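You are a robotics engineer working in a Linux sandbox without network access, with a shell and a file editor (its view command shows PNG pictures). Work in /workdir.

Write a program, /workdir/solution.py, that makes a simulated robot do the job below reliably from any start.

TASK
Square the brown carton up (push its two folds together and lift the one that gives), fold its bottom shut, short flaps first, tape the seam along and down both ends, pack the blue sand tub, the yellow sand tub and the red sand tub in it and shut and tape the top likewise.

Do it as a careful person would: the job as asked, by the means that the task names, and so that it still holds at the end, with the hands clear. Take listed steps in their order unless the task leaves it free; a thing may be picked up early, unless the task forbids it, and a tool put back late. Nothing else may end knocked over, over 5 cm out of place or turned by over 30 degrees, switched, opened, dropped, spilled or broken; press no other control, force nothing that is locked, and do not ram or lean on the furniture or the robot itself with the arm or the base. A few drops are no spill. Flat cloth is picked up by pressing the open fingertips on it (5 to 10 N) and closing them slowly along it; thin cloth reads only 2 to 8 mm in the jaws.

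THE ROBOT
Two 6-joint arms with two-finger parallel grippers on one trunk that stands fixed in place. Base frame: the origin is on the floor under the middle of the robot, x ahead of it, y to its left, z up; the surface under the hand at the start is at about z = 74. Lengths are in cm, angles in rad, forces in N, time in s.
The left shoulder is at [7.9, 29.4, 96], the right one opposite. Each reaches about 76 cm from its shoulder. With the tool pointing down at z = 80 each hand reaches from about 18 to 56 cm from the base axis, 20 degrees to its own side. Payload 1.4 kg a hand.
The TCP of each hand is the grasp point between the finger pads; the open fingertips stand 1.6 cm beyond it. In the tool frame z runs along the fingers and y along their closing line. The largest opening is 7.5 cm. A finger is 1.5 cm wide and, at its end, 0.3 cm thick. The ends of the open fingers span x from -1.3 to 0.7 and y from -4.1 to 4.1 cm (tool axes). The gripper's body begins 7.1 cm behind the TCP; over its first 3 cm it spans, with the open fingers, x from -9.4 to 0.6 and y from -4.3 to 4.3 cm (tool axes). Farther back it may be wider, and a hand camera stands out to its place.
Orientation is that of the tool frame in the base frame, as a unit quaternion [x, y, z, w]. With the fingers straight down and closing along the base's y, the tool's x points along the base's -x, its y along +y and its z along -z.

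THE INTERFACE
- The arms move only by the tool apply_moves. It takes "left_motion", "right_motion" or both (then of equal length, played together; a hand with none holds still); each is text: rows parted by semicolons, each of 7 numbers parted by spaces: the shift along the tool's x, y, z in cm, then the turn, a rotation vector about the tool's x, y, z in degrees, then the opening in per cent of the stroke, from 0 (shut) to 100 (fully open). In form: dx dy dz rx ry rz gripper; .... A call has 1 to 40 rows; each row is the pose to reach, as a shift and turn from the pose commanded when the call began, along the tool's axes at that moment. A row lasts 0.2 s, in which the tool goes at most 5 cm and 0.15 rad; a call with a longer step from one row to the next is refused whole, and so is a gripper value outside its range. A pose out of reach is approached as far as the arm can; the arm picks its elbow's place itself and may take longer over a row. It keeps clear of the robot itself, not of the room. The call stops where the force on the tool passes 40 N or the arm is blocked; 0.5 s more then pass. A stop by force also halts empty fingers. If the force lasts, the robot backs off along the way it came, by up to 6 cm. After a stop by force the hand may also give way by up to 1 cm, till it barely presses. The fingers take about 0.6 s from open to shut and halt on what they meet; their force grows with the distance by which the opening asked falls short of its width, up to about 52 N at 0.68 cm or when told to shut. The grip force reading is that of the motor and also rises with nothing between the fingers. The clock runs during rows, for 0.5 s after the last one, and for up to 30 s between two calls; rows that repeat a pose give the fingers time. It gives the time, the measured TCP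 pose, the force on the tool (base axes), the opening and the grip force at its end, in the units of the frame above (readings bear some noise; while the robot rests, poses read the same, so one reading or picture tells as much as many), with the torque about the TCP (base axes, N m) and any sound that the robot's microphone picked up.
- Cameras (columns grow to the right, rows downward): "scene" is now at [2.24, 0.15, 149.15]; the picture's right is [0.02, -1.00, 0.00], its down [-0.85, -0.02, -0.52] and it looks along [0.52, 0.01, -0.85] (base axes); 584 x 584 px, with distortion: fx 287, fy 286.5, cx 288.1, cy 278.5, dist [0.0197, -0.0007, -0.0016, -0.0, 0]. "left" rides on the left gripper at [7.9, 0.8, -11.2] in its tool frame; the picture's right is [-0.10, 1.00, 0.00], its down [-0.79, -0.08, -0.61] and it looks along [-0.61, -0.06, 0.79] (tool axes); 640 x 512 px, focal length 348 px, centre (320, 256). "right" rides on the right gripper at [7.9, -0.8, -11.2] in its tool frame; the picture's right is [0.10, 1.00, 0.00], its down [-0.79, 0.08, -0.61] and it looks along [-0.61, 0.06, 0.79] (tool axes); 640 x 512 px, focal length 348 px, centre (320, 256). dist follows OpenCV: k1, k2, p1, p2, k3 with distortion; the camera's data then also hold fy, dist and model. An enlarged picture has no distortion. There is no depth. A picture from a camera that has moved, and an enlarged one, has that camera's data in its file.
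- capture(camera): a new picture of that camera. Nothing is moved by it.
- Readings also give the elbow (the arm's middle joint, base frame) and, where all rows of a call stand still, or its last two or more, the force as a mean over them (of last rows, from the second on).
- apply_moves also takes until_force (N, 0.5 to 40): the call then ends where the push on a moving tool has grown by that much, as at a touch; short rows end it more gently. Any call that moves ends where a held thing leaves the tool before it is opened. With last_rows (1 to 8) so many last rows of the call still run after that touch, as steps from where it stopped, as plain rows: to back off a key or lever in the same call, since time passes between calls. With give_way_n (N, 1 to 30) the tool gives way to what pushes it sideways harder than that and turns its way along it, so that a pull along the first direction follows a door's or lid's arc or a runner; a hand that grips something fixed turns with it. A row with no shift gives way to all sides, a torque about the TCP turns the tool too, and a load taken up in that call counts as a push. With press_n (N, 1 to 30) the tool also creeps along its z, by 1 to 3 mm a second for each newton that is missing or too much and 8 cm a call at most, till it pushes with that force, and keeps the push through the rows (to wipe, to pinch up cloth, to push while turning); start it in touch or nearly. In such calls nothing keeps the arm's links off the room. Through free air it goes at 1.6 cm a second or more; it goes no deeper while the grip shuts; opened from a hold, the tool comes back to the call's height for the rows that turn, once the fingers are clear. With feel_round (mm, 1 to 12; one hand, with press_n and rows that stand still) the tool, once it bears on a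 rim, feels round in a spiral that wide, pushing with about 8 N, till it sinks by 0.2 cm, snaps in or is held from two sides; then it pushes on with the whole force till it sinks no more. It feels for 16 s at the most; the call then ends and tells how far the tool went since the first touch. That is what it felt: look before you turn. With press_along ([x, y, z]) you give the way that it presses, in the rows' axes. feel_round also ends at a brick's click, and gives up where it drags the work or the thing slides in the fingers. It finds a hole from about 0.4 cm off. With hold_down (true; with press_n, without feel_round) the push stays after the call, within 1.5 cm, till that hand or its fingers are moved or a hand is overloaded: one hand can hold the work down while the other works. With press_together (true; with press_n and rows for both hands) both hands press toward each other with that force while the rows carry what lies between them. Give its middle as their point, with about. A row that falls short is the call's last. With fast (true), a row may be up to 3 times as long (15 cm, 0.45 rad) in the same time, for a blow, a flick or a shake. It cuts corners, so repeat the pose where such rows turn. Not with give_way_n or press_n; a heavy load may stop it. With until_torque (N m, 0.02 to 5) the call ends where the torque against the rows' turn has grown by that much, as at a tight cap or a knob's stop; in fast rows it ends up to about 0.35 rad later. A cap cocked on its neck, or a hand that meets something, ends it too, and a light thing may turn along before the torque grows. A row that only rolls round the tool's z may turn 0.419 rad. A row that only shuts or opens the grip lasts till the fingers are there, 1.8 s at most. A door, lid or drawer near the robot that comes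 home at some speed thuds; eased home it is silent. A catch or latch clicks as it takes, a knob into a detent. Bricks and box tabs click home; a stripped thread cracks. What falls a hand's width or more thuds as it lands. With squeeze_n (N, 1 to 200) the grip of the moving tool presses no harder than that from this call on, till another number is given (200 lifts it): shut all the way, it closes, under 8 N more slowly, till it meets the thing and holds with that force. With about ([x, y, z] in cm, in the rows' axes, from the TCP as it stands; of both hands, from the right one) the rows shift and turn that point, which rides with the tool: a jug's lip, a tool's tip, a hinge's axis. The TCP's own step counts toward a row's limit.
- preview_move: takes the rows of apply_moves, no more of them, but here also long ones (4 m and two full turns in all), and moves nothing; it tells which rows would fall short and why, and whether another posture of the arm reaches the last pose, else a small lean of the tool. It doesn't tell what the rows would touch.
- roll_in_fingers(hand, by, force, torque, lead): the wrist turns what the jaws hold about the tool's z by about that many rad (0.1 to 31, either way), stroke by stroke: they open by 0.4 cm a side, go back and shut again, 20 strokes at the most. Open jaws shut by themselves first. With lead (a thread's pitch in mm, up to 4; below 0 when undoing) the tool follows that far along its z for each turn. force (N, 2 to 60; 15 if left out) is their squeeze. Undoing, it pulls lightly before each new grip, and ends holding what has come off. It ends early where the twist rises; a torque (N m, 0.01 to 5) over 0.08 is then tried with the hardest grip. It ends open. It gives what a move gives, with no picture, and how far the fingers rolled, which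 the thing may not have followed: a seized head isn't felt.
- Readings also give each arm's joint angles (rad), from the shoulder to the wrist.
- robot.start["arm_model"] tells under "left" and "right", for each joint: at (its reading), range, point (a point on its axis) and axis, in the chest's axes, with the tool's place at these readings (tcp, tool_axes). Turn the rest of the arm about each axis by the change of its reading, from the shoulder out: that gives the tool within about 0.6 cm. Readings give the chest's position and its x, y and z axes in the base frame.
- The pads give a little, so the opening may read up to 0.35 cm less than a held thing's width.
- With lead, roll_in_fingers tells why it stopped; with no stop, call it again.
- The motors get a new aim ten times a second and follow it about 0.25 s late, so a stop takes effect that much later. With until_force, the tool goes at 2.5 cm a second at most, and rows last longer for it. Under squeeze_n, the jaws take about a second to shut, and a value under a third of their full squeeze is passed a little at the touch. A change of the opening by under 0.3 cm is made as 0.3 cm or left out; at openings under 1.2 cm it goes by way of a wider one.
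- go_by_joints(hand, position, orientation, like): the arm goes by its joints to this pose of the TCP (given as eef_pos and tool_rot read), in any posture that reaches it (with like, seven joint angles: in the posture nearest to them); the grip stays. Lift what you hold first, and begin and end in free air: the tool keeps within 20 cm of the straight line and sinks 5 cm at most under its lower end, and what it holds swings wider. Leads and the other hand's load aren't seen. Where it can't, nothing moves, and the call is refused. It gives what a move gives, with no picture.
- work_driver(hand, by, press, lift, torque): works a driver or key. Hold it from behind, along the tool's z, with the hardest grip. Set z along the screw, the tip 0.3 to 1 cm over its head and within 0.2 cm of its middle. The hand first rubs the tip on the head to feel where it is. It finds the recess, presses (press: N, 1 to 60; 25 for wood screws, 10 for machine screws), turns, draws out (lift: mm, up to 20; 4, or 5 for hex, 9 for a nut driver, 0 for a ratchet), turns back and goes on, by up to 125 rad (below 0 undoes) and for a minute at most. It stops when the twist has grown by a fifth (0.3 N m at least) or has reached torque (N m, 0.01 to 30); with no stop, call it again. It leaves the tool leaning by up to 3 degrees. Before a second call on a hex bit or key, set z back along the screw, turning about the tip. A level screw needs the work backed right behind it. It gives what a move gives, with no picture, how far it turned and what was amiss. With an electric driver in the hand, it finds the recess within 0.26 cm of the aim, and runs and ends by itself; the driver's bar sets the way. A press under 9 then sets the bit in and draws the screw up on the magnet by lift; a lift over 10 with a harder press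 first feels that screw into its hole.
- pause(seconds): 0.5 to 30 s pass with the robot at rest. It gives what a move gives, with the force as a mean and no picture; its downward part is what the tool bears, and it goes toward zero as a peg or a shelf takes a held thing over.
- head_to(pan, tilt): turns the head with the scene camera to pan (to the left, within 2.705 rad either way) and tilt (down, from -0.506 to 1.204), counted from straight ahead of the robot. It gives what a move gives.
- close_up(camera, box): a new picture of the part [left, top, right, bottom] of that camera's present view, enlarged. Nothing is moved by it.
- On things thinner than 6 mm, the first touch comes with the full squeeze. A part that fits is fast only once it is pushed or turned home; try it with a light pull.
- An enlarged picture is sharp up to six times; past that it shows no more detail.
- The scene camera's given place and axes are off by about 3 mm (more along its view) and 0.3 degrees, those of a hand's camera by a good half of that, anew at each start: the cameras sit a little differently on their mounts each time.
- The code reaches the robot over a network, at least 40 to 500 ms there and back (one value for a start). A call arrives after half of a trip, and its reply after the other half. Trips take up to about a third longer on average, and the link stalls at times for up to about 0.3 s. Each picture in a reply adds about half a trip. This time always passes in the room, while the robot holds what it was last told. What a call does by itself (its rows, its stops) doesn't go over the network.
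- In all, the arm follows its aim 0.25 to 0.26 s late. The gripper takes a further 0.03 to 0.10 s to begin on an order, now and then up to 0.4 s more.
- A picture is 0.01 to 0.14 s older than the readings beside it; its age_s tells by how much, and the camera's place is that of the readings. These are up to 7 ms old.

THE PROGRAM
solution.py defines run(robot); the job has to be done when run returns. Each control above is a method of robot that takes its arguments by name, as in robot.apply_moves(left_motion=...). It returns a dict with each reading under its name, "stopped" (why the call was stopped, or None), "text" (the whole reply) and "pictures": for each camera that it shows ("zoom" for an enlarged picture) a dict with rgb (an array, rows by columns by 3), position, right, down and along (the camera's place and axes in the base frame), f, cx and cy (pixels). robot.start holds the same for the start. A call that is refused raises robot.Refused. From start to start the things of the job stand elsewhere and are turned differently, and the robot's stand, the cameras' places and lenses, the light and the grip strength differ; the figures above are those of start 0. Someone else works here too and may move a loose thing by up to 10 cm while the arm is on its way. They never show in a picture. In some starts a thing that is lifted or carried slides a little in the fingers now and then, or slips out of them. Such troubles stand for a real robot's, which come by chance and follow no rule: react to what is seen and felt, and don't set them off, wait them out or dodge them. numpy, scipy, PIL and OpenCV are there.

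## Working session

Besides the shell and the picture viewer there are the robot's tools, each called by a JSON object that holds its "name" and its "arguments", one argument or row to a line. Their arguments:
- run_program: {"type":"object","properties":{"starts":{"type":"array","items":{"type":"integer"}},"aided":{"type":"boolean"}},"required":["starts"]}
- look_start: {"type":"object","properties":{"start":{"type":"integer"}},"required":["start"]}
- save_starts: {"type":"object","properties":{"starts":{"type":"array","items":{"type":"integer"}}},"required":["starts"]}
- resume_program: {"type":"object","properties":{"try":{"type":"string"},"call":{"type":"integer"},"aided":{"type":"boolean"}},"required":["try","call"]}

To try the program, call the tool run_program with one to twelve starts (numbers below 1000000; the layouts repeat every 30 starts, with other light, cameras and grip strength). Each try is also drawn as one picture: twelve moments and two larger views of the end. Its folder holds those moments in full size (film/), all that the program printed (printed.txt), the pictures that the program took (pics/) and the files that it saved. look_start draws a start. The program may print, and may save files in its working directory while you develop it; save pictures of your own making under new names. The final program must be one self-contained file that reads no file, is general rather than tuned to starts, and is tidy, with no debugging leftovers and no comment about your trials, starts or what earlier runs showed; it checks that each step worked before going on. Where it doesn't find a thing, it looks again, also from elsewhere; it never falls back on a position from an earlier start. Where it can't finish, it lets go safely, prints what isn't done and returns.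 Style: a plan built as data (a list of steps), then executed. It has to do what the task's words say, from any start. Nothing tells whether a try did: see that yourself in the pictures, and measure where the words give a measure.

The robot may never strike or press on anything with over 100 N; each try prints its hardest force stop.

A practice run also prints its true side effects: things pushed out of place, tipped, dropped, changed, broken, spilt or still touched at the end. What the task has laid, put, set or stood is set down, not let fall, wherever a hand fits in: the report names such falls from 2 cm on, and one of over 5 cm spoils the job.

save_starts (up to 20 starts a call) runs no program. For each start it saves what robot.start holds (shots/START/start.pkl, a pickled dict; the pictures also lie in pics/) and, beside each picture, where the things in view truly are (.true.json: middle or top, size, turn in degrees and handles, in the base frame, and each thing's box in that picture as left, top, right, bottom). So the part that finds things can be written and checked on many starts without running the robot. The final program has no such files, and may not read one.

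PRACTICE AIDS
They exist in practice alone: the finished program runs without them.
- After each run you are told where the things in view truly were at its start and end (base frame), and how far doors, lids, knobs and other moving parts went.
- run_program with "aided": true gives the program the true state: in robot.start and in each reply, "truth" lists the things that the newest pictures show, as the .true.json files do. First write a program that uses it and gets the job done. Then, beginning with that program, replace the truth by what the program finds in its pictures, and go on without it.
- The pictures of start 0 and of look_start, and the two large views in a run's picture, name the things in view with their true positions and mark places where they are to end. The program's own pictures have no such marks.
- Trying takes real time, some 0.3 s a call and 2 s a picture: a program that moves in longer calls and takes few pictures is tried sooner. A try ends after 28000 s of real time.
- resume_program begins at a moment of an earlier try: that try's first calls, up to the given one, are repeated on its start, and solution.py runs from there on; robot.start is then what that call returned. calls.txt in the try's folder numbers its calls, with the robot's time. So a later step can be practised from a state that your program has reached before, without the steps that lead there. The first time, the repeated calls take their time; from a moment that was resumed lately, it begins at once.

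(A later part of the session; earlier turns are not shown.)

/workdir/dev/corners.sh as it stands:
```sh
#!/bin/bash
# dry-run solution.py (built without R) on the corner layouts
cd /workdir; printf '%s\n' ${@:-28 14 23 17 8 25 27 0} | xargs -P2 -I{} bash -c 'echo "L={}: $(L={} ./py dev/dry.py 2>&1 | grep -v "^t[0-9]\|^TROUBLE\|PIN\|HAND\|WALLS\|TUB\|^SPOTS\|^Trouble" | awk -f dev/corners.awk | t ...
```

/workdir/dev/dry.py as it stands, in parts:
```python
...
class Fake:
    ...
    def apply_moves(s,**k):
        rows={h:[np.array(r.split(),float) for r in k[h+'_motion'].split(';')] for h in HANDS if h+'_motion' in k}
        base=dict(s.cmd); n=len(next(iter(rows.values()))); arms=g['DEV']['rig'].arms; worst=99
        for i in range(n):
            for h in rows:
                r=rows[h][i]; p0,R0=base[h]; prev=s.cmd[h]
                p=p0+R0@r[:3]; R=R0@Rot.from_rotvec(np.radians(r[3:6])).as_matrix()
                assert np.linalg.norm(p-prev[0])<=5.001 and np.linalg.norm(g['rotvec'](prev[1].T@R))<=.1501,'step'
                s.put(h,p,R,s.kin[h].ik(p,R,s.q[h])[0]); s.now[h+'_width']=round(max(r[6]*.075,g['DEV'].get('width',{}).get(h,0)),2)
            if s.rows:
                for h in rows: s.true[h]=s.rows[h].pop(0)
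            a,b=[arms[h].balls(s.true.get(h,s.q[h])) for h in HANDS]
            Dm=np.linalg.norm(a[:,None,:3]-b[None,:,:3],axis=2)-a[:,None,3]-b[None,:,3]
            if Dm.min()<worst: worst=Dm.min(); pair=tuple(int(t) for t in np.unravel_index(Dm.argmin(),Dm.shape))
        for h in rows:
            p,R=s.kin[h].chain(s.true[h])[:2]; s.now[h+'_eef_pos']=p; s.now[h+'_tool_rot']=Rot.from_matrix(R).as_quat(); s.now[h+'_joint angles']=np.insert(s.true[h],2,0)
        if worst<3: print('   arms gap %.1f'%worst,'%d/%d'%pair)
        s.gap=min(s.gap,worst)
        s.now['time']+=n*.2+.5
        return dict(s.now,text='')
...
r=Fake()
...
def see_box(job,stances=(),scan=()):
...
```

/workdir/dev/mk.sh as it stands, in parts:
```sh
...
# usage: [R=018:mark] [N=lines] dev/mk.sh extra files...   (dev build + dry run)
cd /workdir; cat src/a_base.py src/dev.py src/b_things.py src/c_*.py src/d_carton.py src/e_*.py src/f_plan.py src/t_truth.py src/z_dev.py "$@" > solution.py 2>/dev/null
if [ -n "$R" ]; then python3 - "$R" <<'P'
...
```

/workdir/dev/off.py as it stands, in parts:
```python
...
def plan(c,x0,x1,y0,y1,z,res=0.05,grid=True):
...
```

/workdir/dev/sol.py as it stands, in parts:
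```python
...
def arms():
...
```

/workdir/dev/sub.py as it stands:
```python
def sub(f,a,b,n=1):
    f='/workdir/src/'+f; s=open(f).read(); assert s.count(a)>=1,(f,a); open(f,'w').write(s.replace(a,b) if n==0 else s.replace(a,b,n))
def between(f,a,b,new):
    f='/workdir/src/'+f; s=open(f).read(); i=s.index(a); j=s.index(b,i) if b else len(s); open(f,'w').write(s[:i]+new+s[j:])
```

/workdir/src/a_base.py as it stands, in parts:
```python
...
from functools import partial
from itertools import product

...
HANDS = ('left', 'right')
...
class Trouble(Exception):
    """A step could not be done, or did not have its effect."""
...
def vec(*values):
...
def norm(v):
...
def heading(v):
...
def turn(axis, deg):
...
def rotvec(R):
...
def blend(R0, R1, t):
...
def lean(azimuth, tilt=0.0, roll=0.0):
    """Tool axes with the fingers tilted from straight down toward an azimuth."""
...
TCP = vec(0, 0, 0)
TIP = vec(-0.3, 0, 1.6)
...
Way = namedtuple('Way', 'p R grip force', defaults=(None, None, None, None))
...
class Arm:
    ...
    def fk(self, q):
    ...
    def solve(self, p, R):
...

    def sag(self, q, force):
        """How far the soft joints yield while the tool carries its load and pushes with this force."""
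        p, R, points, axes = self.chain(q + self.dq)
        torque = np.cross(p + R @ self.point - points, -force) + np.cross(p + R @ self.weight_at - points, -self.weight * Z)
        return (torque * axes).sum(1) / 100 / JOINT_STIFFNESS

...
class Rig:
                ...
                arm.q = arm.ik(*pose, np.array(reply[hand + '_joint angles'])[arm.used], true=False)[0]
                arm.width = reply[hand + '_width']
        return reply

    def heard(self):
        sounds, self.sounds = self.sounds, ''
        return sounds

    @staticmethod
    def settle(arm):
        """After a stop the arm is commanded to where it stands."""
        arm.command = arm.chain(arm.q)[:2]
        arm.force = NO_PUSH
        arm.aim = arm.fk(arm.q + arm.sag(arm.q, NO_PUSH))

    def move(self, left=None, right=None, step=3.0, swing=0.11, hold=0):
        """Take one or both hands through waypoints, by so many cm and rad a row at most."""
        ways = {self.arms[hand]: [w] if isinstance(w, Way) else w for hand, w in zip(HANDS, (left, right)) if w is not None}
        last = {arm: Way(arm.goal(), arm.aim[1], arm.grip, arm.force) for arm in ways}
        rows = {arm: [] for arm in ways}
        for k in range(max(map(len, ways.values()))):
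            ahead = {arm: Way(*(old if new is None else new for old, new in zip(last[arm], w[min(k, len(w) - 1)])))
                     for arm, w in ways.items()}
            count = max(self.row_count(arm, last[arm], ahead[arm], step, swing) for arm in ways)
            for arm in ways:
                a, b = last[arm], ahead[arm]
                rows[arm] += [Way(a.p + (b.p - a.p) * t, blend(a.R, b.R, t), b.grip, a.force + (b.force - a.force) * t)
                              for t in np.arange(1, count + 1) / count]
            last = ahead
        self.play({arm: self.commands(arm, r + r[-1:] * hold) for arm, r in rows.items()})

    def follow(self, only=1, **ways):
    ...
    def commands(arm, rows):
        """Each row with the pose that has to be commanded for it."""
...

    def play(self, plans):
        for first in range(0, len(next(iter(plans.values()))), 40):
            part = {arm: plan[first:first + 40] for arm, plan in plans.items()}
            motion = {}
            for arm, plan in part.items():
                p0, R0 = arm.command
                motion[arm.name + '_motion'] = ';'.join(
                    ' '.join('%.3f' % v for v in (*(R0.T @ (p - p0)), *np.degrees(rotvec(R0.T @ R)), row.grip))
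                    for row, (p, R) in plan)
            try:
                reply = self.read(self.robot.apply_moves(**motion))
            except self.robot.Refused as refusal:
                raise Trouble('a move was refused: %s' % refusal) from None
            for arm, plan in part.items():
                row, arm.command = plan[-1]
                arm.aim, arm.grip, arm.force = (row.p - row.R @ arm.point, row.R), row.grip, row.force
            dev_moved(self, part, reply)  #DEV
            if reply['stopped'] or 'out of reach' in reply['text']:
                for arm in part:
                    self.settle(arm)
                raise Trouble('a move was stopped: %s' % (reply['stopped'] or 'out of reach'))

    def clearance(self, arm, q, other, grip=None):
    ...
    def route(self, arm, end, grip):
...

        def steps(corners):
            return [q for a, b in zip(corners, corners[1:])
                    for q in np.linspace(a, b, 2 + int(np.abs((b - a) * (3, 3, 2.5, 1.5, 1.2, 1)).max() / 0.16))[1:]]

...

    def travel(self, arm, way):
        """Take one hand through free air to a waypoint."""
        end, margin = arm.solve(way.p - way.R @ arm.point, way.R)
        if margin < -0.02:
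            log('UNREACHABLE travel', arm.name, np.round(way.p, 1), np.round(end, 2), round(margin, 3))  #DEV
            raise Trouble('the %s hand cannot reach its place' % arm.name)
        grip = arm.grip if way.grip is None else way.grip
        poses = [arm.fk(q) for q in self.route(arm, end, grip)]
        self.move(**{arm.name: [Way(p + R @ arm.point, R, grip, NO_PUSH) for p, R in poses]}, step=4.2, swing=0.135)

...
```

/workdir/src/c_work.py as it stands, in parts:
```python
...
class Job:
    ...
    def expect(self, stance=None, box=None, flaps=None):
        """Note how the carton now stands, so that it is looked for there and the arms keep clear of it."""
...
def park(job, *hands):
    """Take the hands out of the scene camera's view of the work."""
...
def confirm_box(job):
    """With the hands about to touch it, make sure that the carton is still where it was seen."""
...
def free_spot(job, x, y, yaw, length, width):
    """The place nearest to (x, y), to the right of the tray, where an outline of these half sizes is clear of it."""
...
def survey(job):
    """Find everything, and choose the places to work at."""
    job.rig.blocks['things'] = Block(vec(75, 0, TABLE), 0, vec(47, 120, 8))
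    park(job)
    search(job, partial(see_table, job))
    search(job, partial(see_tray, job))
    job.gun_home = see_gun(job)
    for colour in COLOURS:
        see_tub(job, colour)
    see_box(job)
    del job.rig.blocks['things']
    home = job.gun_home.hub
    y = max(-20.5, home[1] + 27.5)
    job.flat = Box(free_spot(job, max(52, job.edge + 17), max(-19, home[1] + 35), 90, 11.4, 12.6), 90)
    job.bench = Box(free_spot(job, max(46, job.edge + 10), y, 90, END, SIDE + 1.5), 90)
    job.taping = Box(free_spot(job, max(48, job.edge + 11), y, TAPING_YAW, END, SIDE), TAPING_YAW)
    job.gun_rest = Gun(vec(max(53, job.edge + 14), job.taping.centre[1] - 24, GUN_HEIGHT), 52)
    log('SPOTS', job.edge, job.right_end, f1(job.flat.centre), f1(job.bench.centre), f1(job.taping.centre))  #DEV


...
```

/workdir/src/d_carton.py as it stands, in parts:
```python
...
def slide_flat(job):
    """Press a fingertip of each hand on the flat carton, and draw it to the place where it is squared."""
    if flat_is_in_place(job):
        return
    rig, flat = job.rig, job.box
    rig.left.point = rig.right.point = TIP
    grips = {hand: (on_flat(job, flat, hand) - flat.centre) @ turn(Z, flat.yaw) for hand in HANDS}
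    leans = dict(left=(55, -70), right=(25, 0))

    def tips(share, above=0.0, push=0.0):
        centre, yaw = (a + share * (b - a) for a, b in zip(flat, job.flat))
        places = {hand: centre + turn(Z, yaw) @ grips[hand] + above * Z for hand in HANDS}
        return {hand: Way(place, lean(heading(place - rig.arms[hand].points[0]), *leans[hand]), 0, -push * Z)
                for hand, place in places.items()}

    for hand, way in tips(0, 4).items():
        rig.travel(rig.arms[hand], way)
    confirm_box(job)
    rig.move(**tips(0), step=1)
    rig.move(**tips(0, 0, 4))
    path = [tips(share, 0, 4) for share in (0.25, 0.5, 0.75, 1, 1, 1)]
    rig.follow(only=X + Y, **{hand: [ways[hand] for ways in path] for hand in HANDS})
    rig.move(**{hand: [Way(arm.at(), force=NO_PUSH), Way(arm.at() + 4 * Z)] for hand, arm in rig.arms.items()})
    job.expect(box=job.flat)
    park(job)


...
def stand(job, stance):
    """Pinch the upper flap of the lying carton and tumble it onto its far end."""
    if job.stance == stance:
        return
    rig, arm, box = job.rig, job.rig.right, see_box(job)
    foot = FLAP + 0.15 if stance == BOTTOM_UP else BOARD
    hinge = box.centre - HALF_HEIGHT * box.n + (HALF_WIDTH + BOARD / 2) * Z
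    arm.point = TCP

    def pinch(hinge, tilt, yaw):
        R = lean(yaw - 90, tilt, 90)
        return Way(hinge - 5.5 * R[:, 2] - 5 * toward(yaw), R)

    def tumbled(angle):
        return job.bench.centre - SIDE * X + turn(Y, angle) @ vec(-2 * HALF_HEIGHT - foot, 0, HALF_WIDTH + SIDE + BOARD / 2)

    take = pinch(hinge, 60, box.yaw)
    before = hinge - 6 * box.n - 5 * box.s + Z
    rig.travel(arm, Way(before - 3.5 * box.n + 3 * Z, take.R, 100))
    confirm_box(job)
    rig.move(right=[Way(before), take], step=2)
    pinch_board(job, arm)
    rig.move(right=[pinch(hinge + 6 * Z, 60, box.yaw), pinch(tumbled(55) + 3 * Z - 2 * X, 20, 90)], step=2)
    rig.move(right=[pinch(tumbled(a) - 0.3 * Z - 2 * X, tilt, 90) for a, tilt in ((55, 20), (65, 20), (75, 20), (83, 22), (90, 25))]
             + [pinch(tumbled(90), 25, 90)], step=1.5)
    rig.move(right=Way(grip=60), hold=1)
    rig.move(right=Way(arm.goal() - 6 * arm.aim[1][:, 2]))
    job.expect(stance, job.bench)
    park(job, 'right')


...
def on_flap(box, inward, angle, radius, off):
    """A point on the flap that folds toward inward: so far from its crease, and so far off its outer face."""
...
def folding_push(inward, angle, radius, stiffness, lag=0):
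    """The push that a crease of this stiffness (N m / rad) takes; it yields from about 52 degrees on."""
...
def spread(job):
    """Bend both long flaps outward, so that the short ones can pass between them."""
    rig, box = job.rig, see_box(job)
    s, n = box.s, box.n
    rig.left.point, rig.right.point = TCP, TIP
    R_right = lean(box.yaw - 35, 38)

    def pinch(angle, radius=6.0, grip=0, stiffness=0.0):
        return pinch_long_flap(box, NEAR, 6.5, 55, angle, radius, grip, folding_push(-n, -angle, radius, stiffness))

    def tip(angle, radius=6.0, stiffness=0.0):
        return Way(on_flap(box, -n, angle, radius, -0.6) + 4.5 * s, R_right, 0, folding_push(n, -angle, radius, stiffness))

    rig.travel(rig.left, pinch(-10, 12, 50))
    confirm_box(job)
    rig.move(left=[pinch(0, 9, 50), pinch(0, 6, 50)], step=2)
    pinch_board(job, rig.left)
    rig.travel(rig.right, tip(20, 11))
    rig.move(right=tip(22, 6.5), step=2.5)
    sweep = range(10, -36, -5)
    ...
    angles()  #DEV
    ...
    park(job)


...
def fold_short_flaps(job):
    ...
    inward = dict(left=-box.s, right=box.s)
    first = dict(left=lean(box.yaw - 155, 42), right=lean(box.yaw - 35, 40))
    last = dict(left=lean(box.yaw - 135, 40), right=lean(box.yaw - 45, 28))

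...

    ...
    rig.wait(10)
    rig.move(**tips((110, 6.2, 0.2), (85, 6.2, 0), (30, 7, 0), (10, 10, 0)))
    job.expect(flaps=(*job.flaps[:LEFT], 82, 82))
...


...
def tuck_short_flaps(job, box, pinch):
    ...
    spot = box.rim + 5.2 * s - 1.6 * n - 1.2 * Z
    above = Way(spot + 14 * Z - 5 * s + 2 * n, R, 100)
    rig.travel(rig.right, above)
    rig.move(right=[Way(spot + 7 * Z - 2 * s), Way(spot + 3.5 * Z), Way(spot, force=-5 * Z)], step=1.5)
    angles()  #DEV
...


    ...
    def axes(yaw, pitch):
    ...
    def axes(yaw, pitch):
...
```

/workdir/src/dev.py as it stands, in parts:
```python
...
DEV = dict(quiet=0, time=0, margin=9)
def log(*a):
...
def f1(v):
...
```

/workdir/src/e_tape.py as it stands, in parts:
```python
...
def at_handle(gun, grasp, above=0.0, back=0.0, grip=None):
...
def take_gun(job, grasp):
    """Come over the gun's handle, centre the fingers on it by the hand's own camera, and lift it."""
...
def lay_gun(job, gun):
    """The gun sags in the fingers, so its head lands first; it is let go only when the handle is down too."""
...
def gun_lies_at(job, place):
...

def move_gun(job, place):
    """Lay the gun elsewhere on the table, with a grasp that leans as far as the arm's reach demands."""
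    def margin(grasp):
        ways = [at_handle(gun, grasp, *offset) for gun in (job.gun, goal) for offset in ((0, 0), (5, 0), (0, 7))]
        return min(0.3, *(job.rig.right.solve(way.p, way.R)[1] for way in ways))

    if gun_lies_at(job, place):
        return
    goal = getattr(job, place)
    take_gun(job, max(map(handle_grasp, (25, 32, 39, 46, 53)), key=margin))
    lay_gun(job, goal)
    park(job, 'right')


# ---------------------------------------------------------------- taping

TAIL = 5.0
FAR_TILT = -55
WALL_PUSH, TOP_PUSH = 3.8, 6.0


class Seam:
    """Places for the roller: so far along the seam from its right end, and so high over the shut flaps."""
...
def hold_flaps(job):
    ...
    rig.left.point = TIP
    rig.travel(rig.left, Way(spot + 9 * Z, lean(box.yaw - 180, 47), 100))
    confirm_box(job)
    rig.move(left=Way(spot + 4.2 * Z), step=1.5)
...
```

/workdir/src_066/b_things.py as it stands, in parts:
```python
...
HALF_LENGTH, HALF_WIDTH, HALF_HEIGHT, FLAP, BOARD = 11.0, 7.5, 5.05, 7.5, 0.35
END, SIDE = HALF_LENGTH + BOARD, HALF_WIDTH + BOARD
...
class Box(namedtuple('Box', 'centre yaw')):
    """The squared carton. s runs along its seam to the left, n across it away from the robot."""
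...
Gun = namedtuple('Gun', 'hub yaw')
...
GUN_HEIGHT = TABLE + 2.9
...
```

```bash
cd /workdir && ./py - <<'E'
from sub import *
between('a_base.py',"        def steps(corners):","    def travel(self",'''        def steps(a, b):
            return list(np.linspace(a, b, 2 + int(np.abs((b - a) * (3, 3, 2.5, 1.5, 1.2, 1)).max() / 0.16))[1:])

        def is_clear(q):
            p = arm.fk(q)[0]
            need = min([3.5] + [gap - 0.4 + 0.3 * max(0, norm(p - at) - 2) for at, gap in ends])
            return self.clearance(arm, q, other, grip) > need

        def grow(paths, target):
            path = min(paths, key=lambda path: norm(path[-1] - target))
            whole = steps(path[-1], target)
            free = list(takewhile(is_clear, whole))
            paths.append(path + free)
            return len(free) == len(whole)

        chance = np.random.default_rng(0)
        trees = [[start]], [[end]]
        for k in range(500):
            if grow(trees[k % 2], trees[1 - k % 2][-1][-1]):
                break
            bend = chance.normal(0, min(0.2 + k / 100, 0.8), 6) * (0.7, 1, 1, 1, 0.7, 0.3)
            grow(trees[k % 2], np.clip(start + chance.uniform() * (end - start) + bend, arm.low + 0.2, arm.high - 0.2))
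        else:
            log('NO WAY', np.round(start, 2), np.round(end, 2), [(f1(p), round(g, 1)) for p, g in ends])  #DEV
            raise Trouble('there is no free way for the %s hand' % arm.name)
        path = trees[0][-1] + trees[1][-1][-2::-1]
        for _ in range(40 if k else 0):
            i, j = sorted(chance.integers(len(path), size=2))
            cut = steps(path[i], path[j])
            if len(cut) < j - i and all(map(is_clear, cut)):
                path[i + 1:j + 1] = cut
        return path

''')
sub('a_base.py',"from itertools import product","from itertools import product, takewhile")
sub('a_base.py','''        self.play({arm: self.commands(arm, r + r[-1:] * hold) for arm, r in rows.items()})
''','''        self.play(self.divided({arm: self.commands(arm, r + r[-1:] * hold) for arm, r in rows.items()}))
''')
sub('a_base.py','''    def play(self, plans):''','''    @staticmethod
    def divided(plans):
        """Split any row whose command is too far from the one before it."""
        out = {arm: [(None, arm.command)] for arm in plans}
        for rows in zip(*plans.values()):
            jumps = [(arm, row, *out[arm][-1][1], *command) for arm, (row, command) in zip(plans, rows)]
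            count = 1 + int(max(max(norm(p - p0) / 4.9, norm(rotvec(R0.T @ R)) / 0.147) for _, _, p0, R0, p, R in jumps))
            for arm, row, p0, R0, p, R in jumps:
                out[arm] += [(row, (p0 + (p - p0) * t, blend(R0, R, t))) for t in np.arange(1, count + 1) / count]
        return {arm: plan[1:] for arm, plan in out.items()}

    def play(self, plans):''')
sub('a_base.py','''    def sag(self, q, force):''','''    def easiest(self, options, ways):
        """The first option whose ways are all well within reach, or else the one that comes nearest to that."""
        return max(options, key=lambda option: min(0.2, *(self.solve(way.p - way.R @ self.point, way.R)[1] for way in ways(option))))

    def sag(self, q, force):''')
between('e_tape.py',"    def margin(grasp):","    lay_gun(job, goal)",'''    def ways(grasp):
        return [at_handle(gun, grasp, *offset) for gun in (job.gun, goal) for offset in ((0, 0), (5, 0), (0, 7))]

    if gun_lies_at(job, place):
        return
    goal = getattr(job, place)
    job.rig.right.point = TCP
    take_gun(job, job.rig.right.easiest(map(handle_grasp, range(25, 60, 6)), ways))
''')
sub('e_tape.py','''    rig.travel(rig.left, Way(spot + 9 * Z, lean(box.yaw - 180, 47), 100))
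''','''    hovers = [Way(spot + 8 * Z, lean(box.yaw - 180, tilt), 100) for tilt in range(47, 66, 3)]
    rig.travel(rig.left, rig.left.easiest(hovers, lambda way: [way]))
''')
between('d_carton.py',"    first = dict(left=lean(box.yaw - 155","    confirm_box(job)\n    rig.move(**tips((-20",'''    rig.left.point = rig.right.point = TIP

    def tip(hand, extra, angle, radius, stiffness):
        first, last = dict(left=((-155, 42), (-135, 40)), right=((-35, 40), (-45, 28)))[hand]
        R = blend(lean(box.yaw + first[0], first[1] + extra), lean(box.yaw + last[0], last[1] + extra / 3), np.clip((angle - 50) / 60, 0, 1))
        return Way(on_flap(box, inward[hand], angle, radius, 0.8), R, 0, folding_push(inward[hand], angle, radius, stiffness, 12))

    def tips(*poses):
        return {hand: [tip(hand, extras[hand], *pose) for pose in poses] for hand in HANDS}

    farthest = ((10, 10, 0), (50, 6, 0), (80, 6, 0), (110, 6, 0))
    extras = {hand: arm.easiest(range(0, 25, 4), lambda extra: [tip(hand, extra, *pose) for pose in farthest]) for hand, arm in rig.arms.items()}
    log('   extras', extras)  #DEV
    for hand, (way,) in tips((-15, 11, 0)).items():
        rig.travel(rig.arms[hand], way)
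''')
E
cat > dev/corners.awk <<'E'
/^==/{n=$2;g=99;next}
/arms gap/&&!/DRY/{if($3<g)g=$3;next}
/margin/{if($2<0.15||g<2.6){$1="";printf "[%s]%s%s, ",n,$0,(g<2.6?"/"g:"")};next}
/direct|packed/{next}
{print}
E
N=1 dev/mk.sh; time dev/corners.sh 28 14 23 17 8 25 27 0
```

```text
DRY OK arms gap 1.7 time 917 cpu 13.2
L=14:    extras {'left': 4, 'right': 0} [7] 0.16/1.9, DRY FAIL IndexError('pop from empty list') [('run', 2050), ('attempt', 2029), ('move_gun', 1779), ('h', 77), ('take_gun', 1748), ('move', 317), ('play', 379), ('apply_moves', 28)] 
L=28:    extras {'left': 0, 'right': 0} [7] 0.24/1.7,    pass blue (49.5 13.7 78.6) (39.5 2.0 78.2) 2.054607296731997    pass red (58.5 12.0 78.6) (39.5 2.0 78.2) 3    extras {'left': 0, 'right': 0} [20] 0.35/1.7, [21] 0.04 ('r', [-0.04, 0.74, 0.92, 1.5, 1.12, -0.04], '(46.1 -24.5 97.0)'), DRY OK arms gap 1.7 time 917 cpu 14.0 
L=17:    extras {'left': 4, 'right': 0} [7] 0.18/1.9, UNREACHABLE left [58.3 -6.9 99.1] [ 0.39  1.26  0.3   0.67  0.44 -0.47] -0.092 DRY FAIL RuntimeError(Trouble('the left hand cannot reach its place')) [('run', 2050), ('attempt', 2032), ('dev_trouble', 530)] 
L=23:    extras {'left': 0, 'right': 0} [7] 0.18/1.7, [11] 0.14,    pass blue (49.1 4.8 78.6) (38.5 0.0 78.2) 2.3156858222205274    extras {'left': 0, 'right': 0} [20] 0.35/1.7, [21] 0.00 ('r', [-0.08, 0.75, 0.89, 1.53, 1.12, -0.09], '(46.1 -26.5 97.0)'), [24] 0.14, DRY OK arms gap 1.7 time 915 cpu 13.2 
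L=8:    extras {'left': 4, 'right': 0} [7] 0.19/1.9, UNREACHABLE left [58.3 -8.1 98.7] [ 0.41  1.21  0.37  0.58  0.45 -0.44] -0.323 DRY FAIL RuntimeError(Trouble('the left hand cannot reach its place')) [('run', 2050), ('attempt', 2032), ('dev_trouble', 530)] 
L=25:    extras {'left': 0, 'right': 0} [7] 0.35/1.7,    pass blue (44.5 23.7 78.6) (36.5 4.0 78.2) 1.8630346340686803    pass red (53.5 22.0 78.6) (38.5 4.0 78.2) 3    extras {'left': 0, 'right': 0} [20] 0.35/1.7, [21] 0.09 ('r', [0.05, 0.72, 0.95, 1.44, 1.12, 0.06], '(46.1 -20.5 97.0)'), [22] 0.10 ('l', [0.59, 1.01, 2.03, -1.44, 0.84, -1.49], '(47.5 -7.5 85.1)'), DRY OK arms gap 1.7 time 915 cpu 13.6 
L=27:    extras {'left': 0, 'right': 0} [7] 0.35/1.7,    pass blue (50.7 25.7 78.6) (39.5 4.0 78.2) 1.0495967841227742    pass red (58.5 21.0 78.6) (39.5 4.0 78.2) 3    extras {'left': 0, 'right': 0} [20] 0.35/1.7, [21] 0.09 ('r', [0.05, 0.72, 0.95, 1.44, 1.12, 0.06], '(46.1 -20.5 97.0)'), [22] 0.10 ('l', [0.59, 1.01, 2.03, -1.44, 0.84, -1.49], '(47.5 -7.5 85.1)'), DRY OK arms gap 1.7 time 885 cpu 16.4 
L=0:    extras {'left': 0, 'right': 0} [7] 0.24/1.7,    pass blue (46.5 21.0 78.6) (38.5 0.0 78.2) 2.0161138844720137    pass red (55.6 19.5 78.6) (38.5 0.0 78.2) 3    extras {'left': 0, 'right': 0} [20] 0.35/1.7, [21] 0.04 ('r', [-0.04, 0.74, 0.92, 1.5, 1.12, -0.04], '(46.1 -24.5 97.0)'), DRY OK arms gap 1.7 time 922 cpu 13.2 
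real	0m46.584s
user	1m23.082s
sys	0m0.500s
```

```bash
cd /workdir && ./py - <<'E'
from sub import *
sub('c_work.py',"    job.bench = Box(free_spot(job, max(46, job.edge + 10), y, 90, END, SIDE + 1.5), 90)\n",
"""    x = max(46, job.edge + 10.5)
    yaw = 97 + 1.3 * (x - 46)
    job.bench = Box(free_spot(job, x, y, yaw, END, SIDE + 1.5), yaw)
""")
between('d_carton.py',"    def tumbled(angle):","    take = pinch",'''    def tumbled(angle, short=2.0, above=-0.3):
        lever = (HALF_WIDTH + SIDE + BOARD / 2) * Z - (2 * HALF_HEIGHT + foot) * bench.n
        return bench.centre - (SIDE + short) * bench.n + above * Z + turn(bench.s, angle) @ lever

''')
sub('d_carton.py',"    rig, arm, box = job.rig, job.rig.right, see_box(job)\n    foot","    rig, arm, box, bench = job.rig, job.rig.right, see_box(job), job.bench\n    foot")
between('d_carton.py',"    rig.move(right=[pinch(hinge + 6 * Z","    rig.move(right=Way(grip=60)",'''    rig.move(right=[pinch(hinge + 6 * Z, 60, box.yaw), pinch(tumbled(55, 2, 3), 20, bench.yaw)], step=2)
    rig.move(right=[pinch(tumbled(a), tilt, bench.yaw) for a, tilt in ((55, 20), (65, 20), (75, 20), (83, 22), (90, 25))]
             + [pinch(tumbled(90, 0, 0), 25, bench.yaw)], step=1.5)
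''')
sub('d_carton.py',"job.expect(stance, job.bench)","job.expect(stance, bench)")
sub('d_carton.py',"2 * n, R, 100)","2 * n, turn(s, -10) @ R, 100)")
sub('d_carton.py',"[Way(spot + 7 * Z - 2 * s), Way(spot + 3.5 * Z)","[Way(spot + 7 * Z - 2 * s, R), Way(spot + 3.5 * Z)")
E
sed -i 's/for h in rows: s.true\[h\]=s.rows\[h\].pop(0)/for h in rows: s.true[h]=s.rows[h].pop(0) if s.rows[h] else (print("   DIVIDED",h) or s.true[h])/' dev/dry.py
sed -i 's/direct|packed/direct|packed|pass |extras/' dev/corners.awk
N=1 dev/mk.sh; time dev/corners.sh 28 14 23 17 8 25 27 2
```

```text
DRY OK arms gap 1.7 time 923 cpu 12.9
L=14: [7] 0.00 ('r', [-0.49, 0.58, 1.0, 1.54, 0.66, -1.57], '(47.5 -40.4 102.5)')/2.1,    DIVIDED right [10] -0.02 ('r', [-0.81, 1.43, 0.3, 1.54, 0.93, -1.75], '(45.9 -62.6 78.5)'), [11] 0.12, [12] 0.08 ('r', [-0.8, 1.28, 0.44, 1.45, 1.31, 1.43], '(47.5 -60.8 83.4)'), [20] 0.28/1.7, [21] 0.14, [24] 0.12, [25] 0.08 ('r', [-0.8, 1.28, 0.44, 1.45, 1.31, 1.43], '(47.5 -60.8 83.4)'), UNREACHABLE travel right [ 46.  -62.7  82.2] [-0.81  1.36  0.3   1.54  0.93 -1.75] -0.028 DRY FAIL RuntimeError(Trouble('the right hand cannot reach its place')) [('run', 2053), ('attempt', 2035), ('dev_trouble', 530)] 
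L=28: [7] 0.08 ('r', [-0.33, 0.49, 1.06, 1.45, 0.88, -1.36], '(47.2 -36.3 102.8)')/1.7, [20] 0.35/1.7, [22] 0.12 ('l', [0.73, 1.02, 1.99, -1.42, 1.1, -1.48], '(46.4 -11.4 85.1)'), DRY OK arms gap 1.7 time 923 cpu 12.9 
L=17: UNREACHABLE right [ 58.4 -14.6  97.5] [ 0.16  1.17  0.3   1.54  1.02 -0.91] -0.034 DRY FAIL RuntimeError(Trouble('the right hand cannot reach its place')) [('run', 2053), ('attempt', 2035), ('dev_trouble', 530)] 
L=8: UNREACHABLE right [ 58.4 -14.1  97.5] [ 0.17  1.1   0.3   1.51  1.02 -0.9 ] -0.317 DRY FAIL RuntimeError(Trouble('the right hand cannot reach its place')) [('run', 2053), ('attempt', 2035), ('dev_trouble', 530)] 
L=23: [7] 0.01 ('r', [-0.45, 0.56, 1.01, 1.53, 0.73, -1.51], '(47.2 -39.4 102.6)')/2.0, [11] 0.14, [20] 0.30/1.7, [24] 0.14, DRY OK arms gap 1.7 time 914 cpu 12.3 
L=25: [7] 0.20/1.7, [20] 0.35/1.7, [22] 0.03 ('l', [0.66, 0.99, 2.11, -1.51, 1.02, -1.48], '(46.4 -7.4 85.1)'), DRY OK arms gap 1.7 time 918 cpu 12.8 
L=2: UNREACHABLE right [ 58.4 -14.1  97.5] [ 0.17  1.1   0.3   1.51  1.02 -0.9 ] -0.317 DRY FAIL RuntimeError(Trouble('the right hand cannot reach its place')) [('run', 2053), ('attempt', 2035), ('dev_trouble', 530)] 
L=27: [7] 0.20/1.7, [20] 0.35/1.7, [22] 0.03 ('l', [0.66, 0.99, 2.11, -1.51, 1.02, -1.48], '(46.4 -7.4 85.1)'), DRY OK arms gap 1.7 time 889 cpu 14.9 
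real	0m42.012s
user	1m14.166s
sys	0m0.419s
```

```bash
cd /workdir && ./py - <<'E'
from sub import *
between('a_base.py',"    def easiest(self","    def sag(self",'''    def ease(self, ways):
        """How well all these ways are within reach: the least margin to a joint's limit, as far as that matters."""
        return min(0.2, *(self.solve(way.p - way.R @ self.point, way.R)[1] for way in ways))

''')
between('e_tape.py',"def move_gun(job","# ---------------------------------------------------------------- taping",'''def move_gun(job, place):
    """Lay the gun elsewhere. The grasp leans as far as the reach demands; if none suits both places, it goes in two stages."""
    def ease(grasp):
        return arm.ease([at_handle(gun, grasp, *offset) for gun in (job.gun, goal) for offset in ((0, 0), (5, 0), (0, 7))])

    arm = job.rig.right
    for _ in range(2):
        if gun_lies_at(job, place):
            return
        arm.point = TCP
        for share in (1, 0.6, 0.4):
            goal = Gun(*(a + share * (b - a) for a, b in zip(job.gun, getattr(job, place))))
            grasp = max(map(handle_grasp, range(19, 60, 6)), key=ease)
            if ease(grasp) > 0.1:
                break
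        log('   share', share, 'tilt %.0f' % math.degrees(math.asin(grasp.axes[0, 2])), ease(grasp))  #DEV
        take_gun(job, grasp)
        lay_gun(job, goal)
        park(job, 'right')


''')
sub('e_tape.py',"rig.left.easiest(hovers, lambda way: [way]))","max(hovers, key=lambda way: rig.left.ease([way])))")
sub('d_carton.py',"""    extras = {hand: arm.easiest(range(0, 25, 4), lambda extra: [tip(hand, extra, *pose) for pose in farthest]) for hand, arm in rig.arms.items()}
""","""    extras = {hand: max(range(0, 21, 4), key=lambda extra: arm.ease([tip(hand, extra, *pose) for pose in farthest]))
              for hand, arm in rig.arms.items()}
""")
sub('d_carton.py',"farthest = ((10, 10, 0), (50","farthest = ((-35, 7.5, 0), (10, 7, 0), (50")
sub('d_carton.py',"tips((-15, 11, 0))","tips((-35, 7.5, 0))")
sub('d_carton.py',"(30, 7, 0), (10, 10, 0)","(30, 7, 0), (-35, 7.5, 0)")
sub('d_carton.py',"""        first, last = dict(left=((-155, 42), (-135, 40)), right=((-35, 40), (-45, 28)))[hand]
        R = blend(lean(box.yaw + first[0], first[1] + extra), lean(box.yaw + last[0], last[1] + extra / 3), np.clip((angle - 50) / 60, 0, 1))
""","""        first, last = dict(left=(lean(box.yaw - 155, 42 + extra), lean(box.yaw - 135, 40 + extra / 3)),
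                           right=(lean(55 - extra, 40), lean(box.yaw - 45, 28 + extra / 2)))[hand]
        R = blend(first, last, np.clip((angle - 50) / 60, 0, 1))
""")
sub('d_carton.py',"""    R_right = lean(box.yaw - 35, 38)
""","""    farthest = [on_flap(box, -n, *pose, -0.6) + 4.5 * s for pose in ((20, 10.5), (-35, 6))]
    R_right = max((lean(azimuth, tilt) for tilt in (38, 44) for azimuth in (55, 48, 41)),
                  key=lambda R: rig.right.ease([Way(place, R) for place in farthest]))
""")
sub('d_carton.py',"rig.travel(rig.right, tip(20, 11))","rig.travel(rig.right, tip(20, 10.5))")
sub('c_work.py',"""    job.gun_rest = Gun(vec(max(53, job.edge + 14), job.taping.centre[1] - 24, GUN_HEIGHT), 52)
""","""    hub = vec(max(53, job.edge + 14), job.taping.centre[1] - 24, GUN_HEIGHT)
    job.gun_rest = Gun(hub, heading(hub - job.rig.right.points[0]) + 70)
""")
E
sed -i 's/direct|packed|pass |extras/direct|packed|pass |extras|share 1 /' dev/corners.awk
N=1 dev/mk.sh; time dev/corners.sh 28 14 23 17 8 25 27 2
```

```text
DRY OK arms gap 1.7 time 922 cpu 13.3
L=28: [7] 0.35/1.7, [20] 0.35/1.7, [22] 0.12 ('l', [0.73, 1.02, 1.99, -1.42, 1.1, -1.48], '(46.4 -11.4 85.1)'), DRY OK arms gap 1.7 time 922 cpu 13.1 
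L=14: [7] 0.25/1.7,    DIVIDED right [11] 0.12, [20] 0.35/1.7, [21] 0.14, [24] 0.12,    DIVIDED right DRY OK arms gap 1.7 time 911 cpu 13.2 
L=17: [6] 0.31/2.3, [7] 0.18/1.7,    DIVIDED right [16] 0.35/2.3, 
L=23: [7] 0.30/1.7, [11] 0.14, [20] 0.35/1.7, [24] 0.14, DRY OK arms gap 1.7 time 910 cpu 12.5 
L=8: [6] 0.30/2.3, [7] 0.27/1.7,    DIVIDED right [16] 0.35/2.3, [20] 0.35/1.7, UNREACHABLE travel right [ 50.8 -20.2  97.2] [-0.02  1.25  0.3   1.54  1.09 -0.27] -0.182 DRY FAIL RuntimeError(Trouble('the right hand cannot reach its place')) [('run', 2065), ('attempt', 2047), ('dev_trouble', 530)] 
L=25: [7] 0.35/1.7, [20] 0.35/1.7, [22] 0.03 ('l', [0.66, 0.99, 2.11, -1.51, 1.02, -1.48], '(46.4 -7.4 85.1)'), DRY OK arms gap 1.7 time 917 cpu 13.3 
L=27: [7] 0.35/1.7, [20] 0.35/1.7, [22] 0.03 ('l', [0.66, 0.99, 2.11, -1.51, 1.02, -1.48], '(46.4 -7.4 85.1)'), DRY OK arms gap 1.7 time 887 cpu 14.9 
L=2: [6] 0.30/2.3, [7] 0.27/1.7,    DIVIDED right [16] 0.35/2.3, [20] 0.35/1.7, UNREACHABLE travel right [ 50.8 -20.2  97.2] [-0.02  1.25  0.3   1.54  1.09 -0.27] -0.182 DRY FAIL RuntimeError(Trouble('the right hand cannot reach its place')) [('run', 2065), ('attempt', 2047), ('dev_trouble', 530)] 
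real	0m53.357s
user	1m45.344s
sys	0m0.474s
```

```bash
cd /workdir && ls && wc -l src/*.py
```

```text
__pycache__
dev
pics
py
runs
shots
solution.py
src
src_066
start0
tmp
  469 src/a_base.py
   49 src/b_things.py
  189 src/c_see.py
   82 src/c_true.py
  299 src/c_work.py
  372 src/d_carton.py
   99 src/dev.py
  150 src/e_pack.py
  261 src/e_tape.py
  107 src/f_plan.py
   61 src/t_truth.py
    3 src/z_dev.py
 2141 total
```

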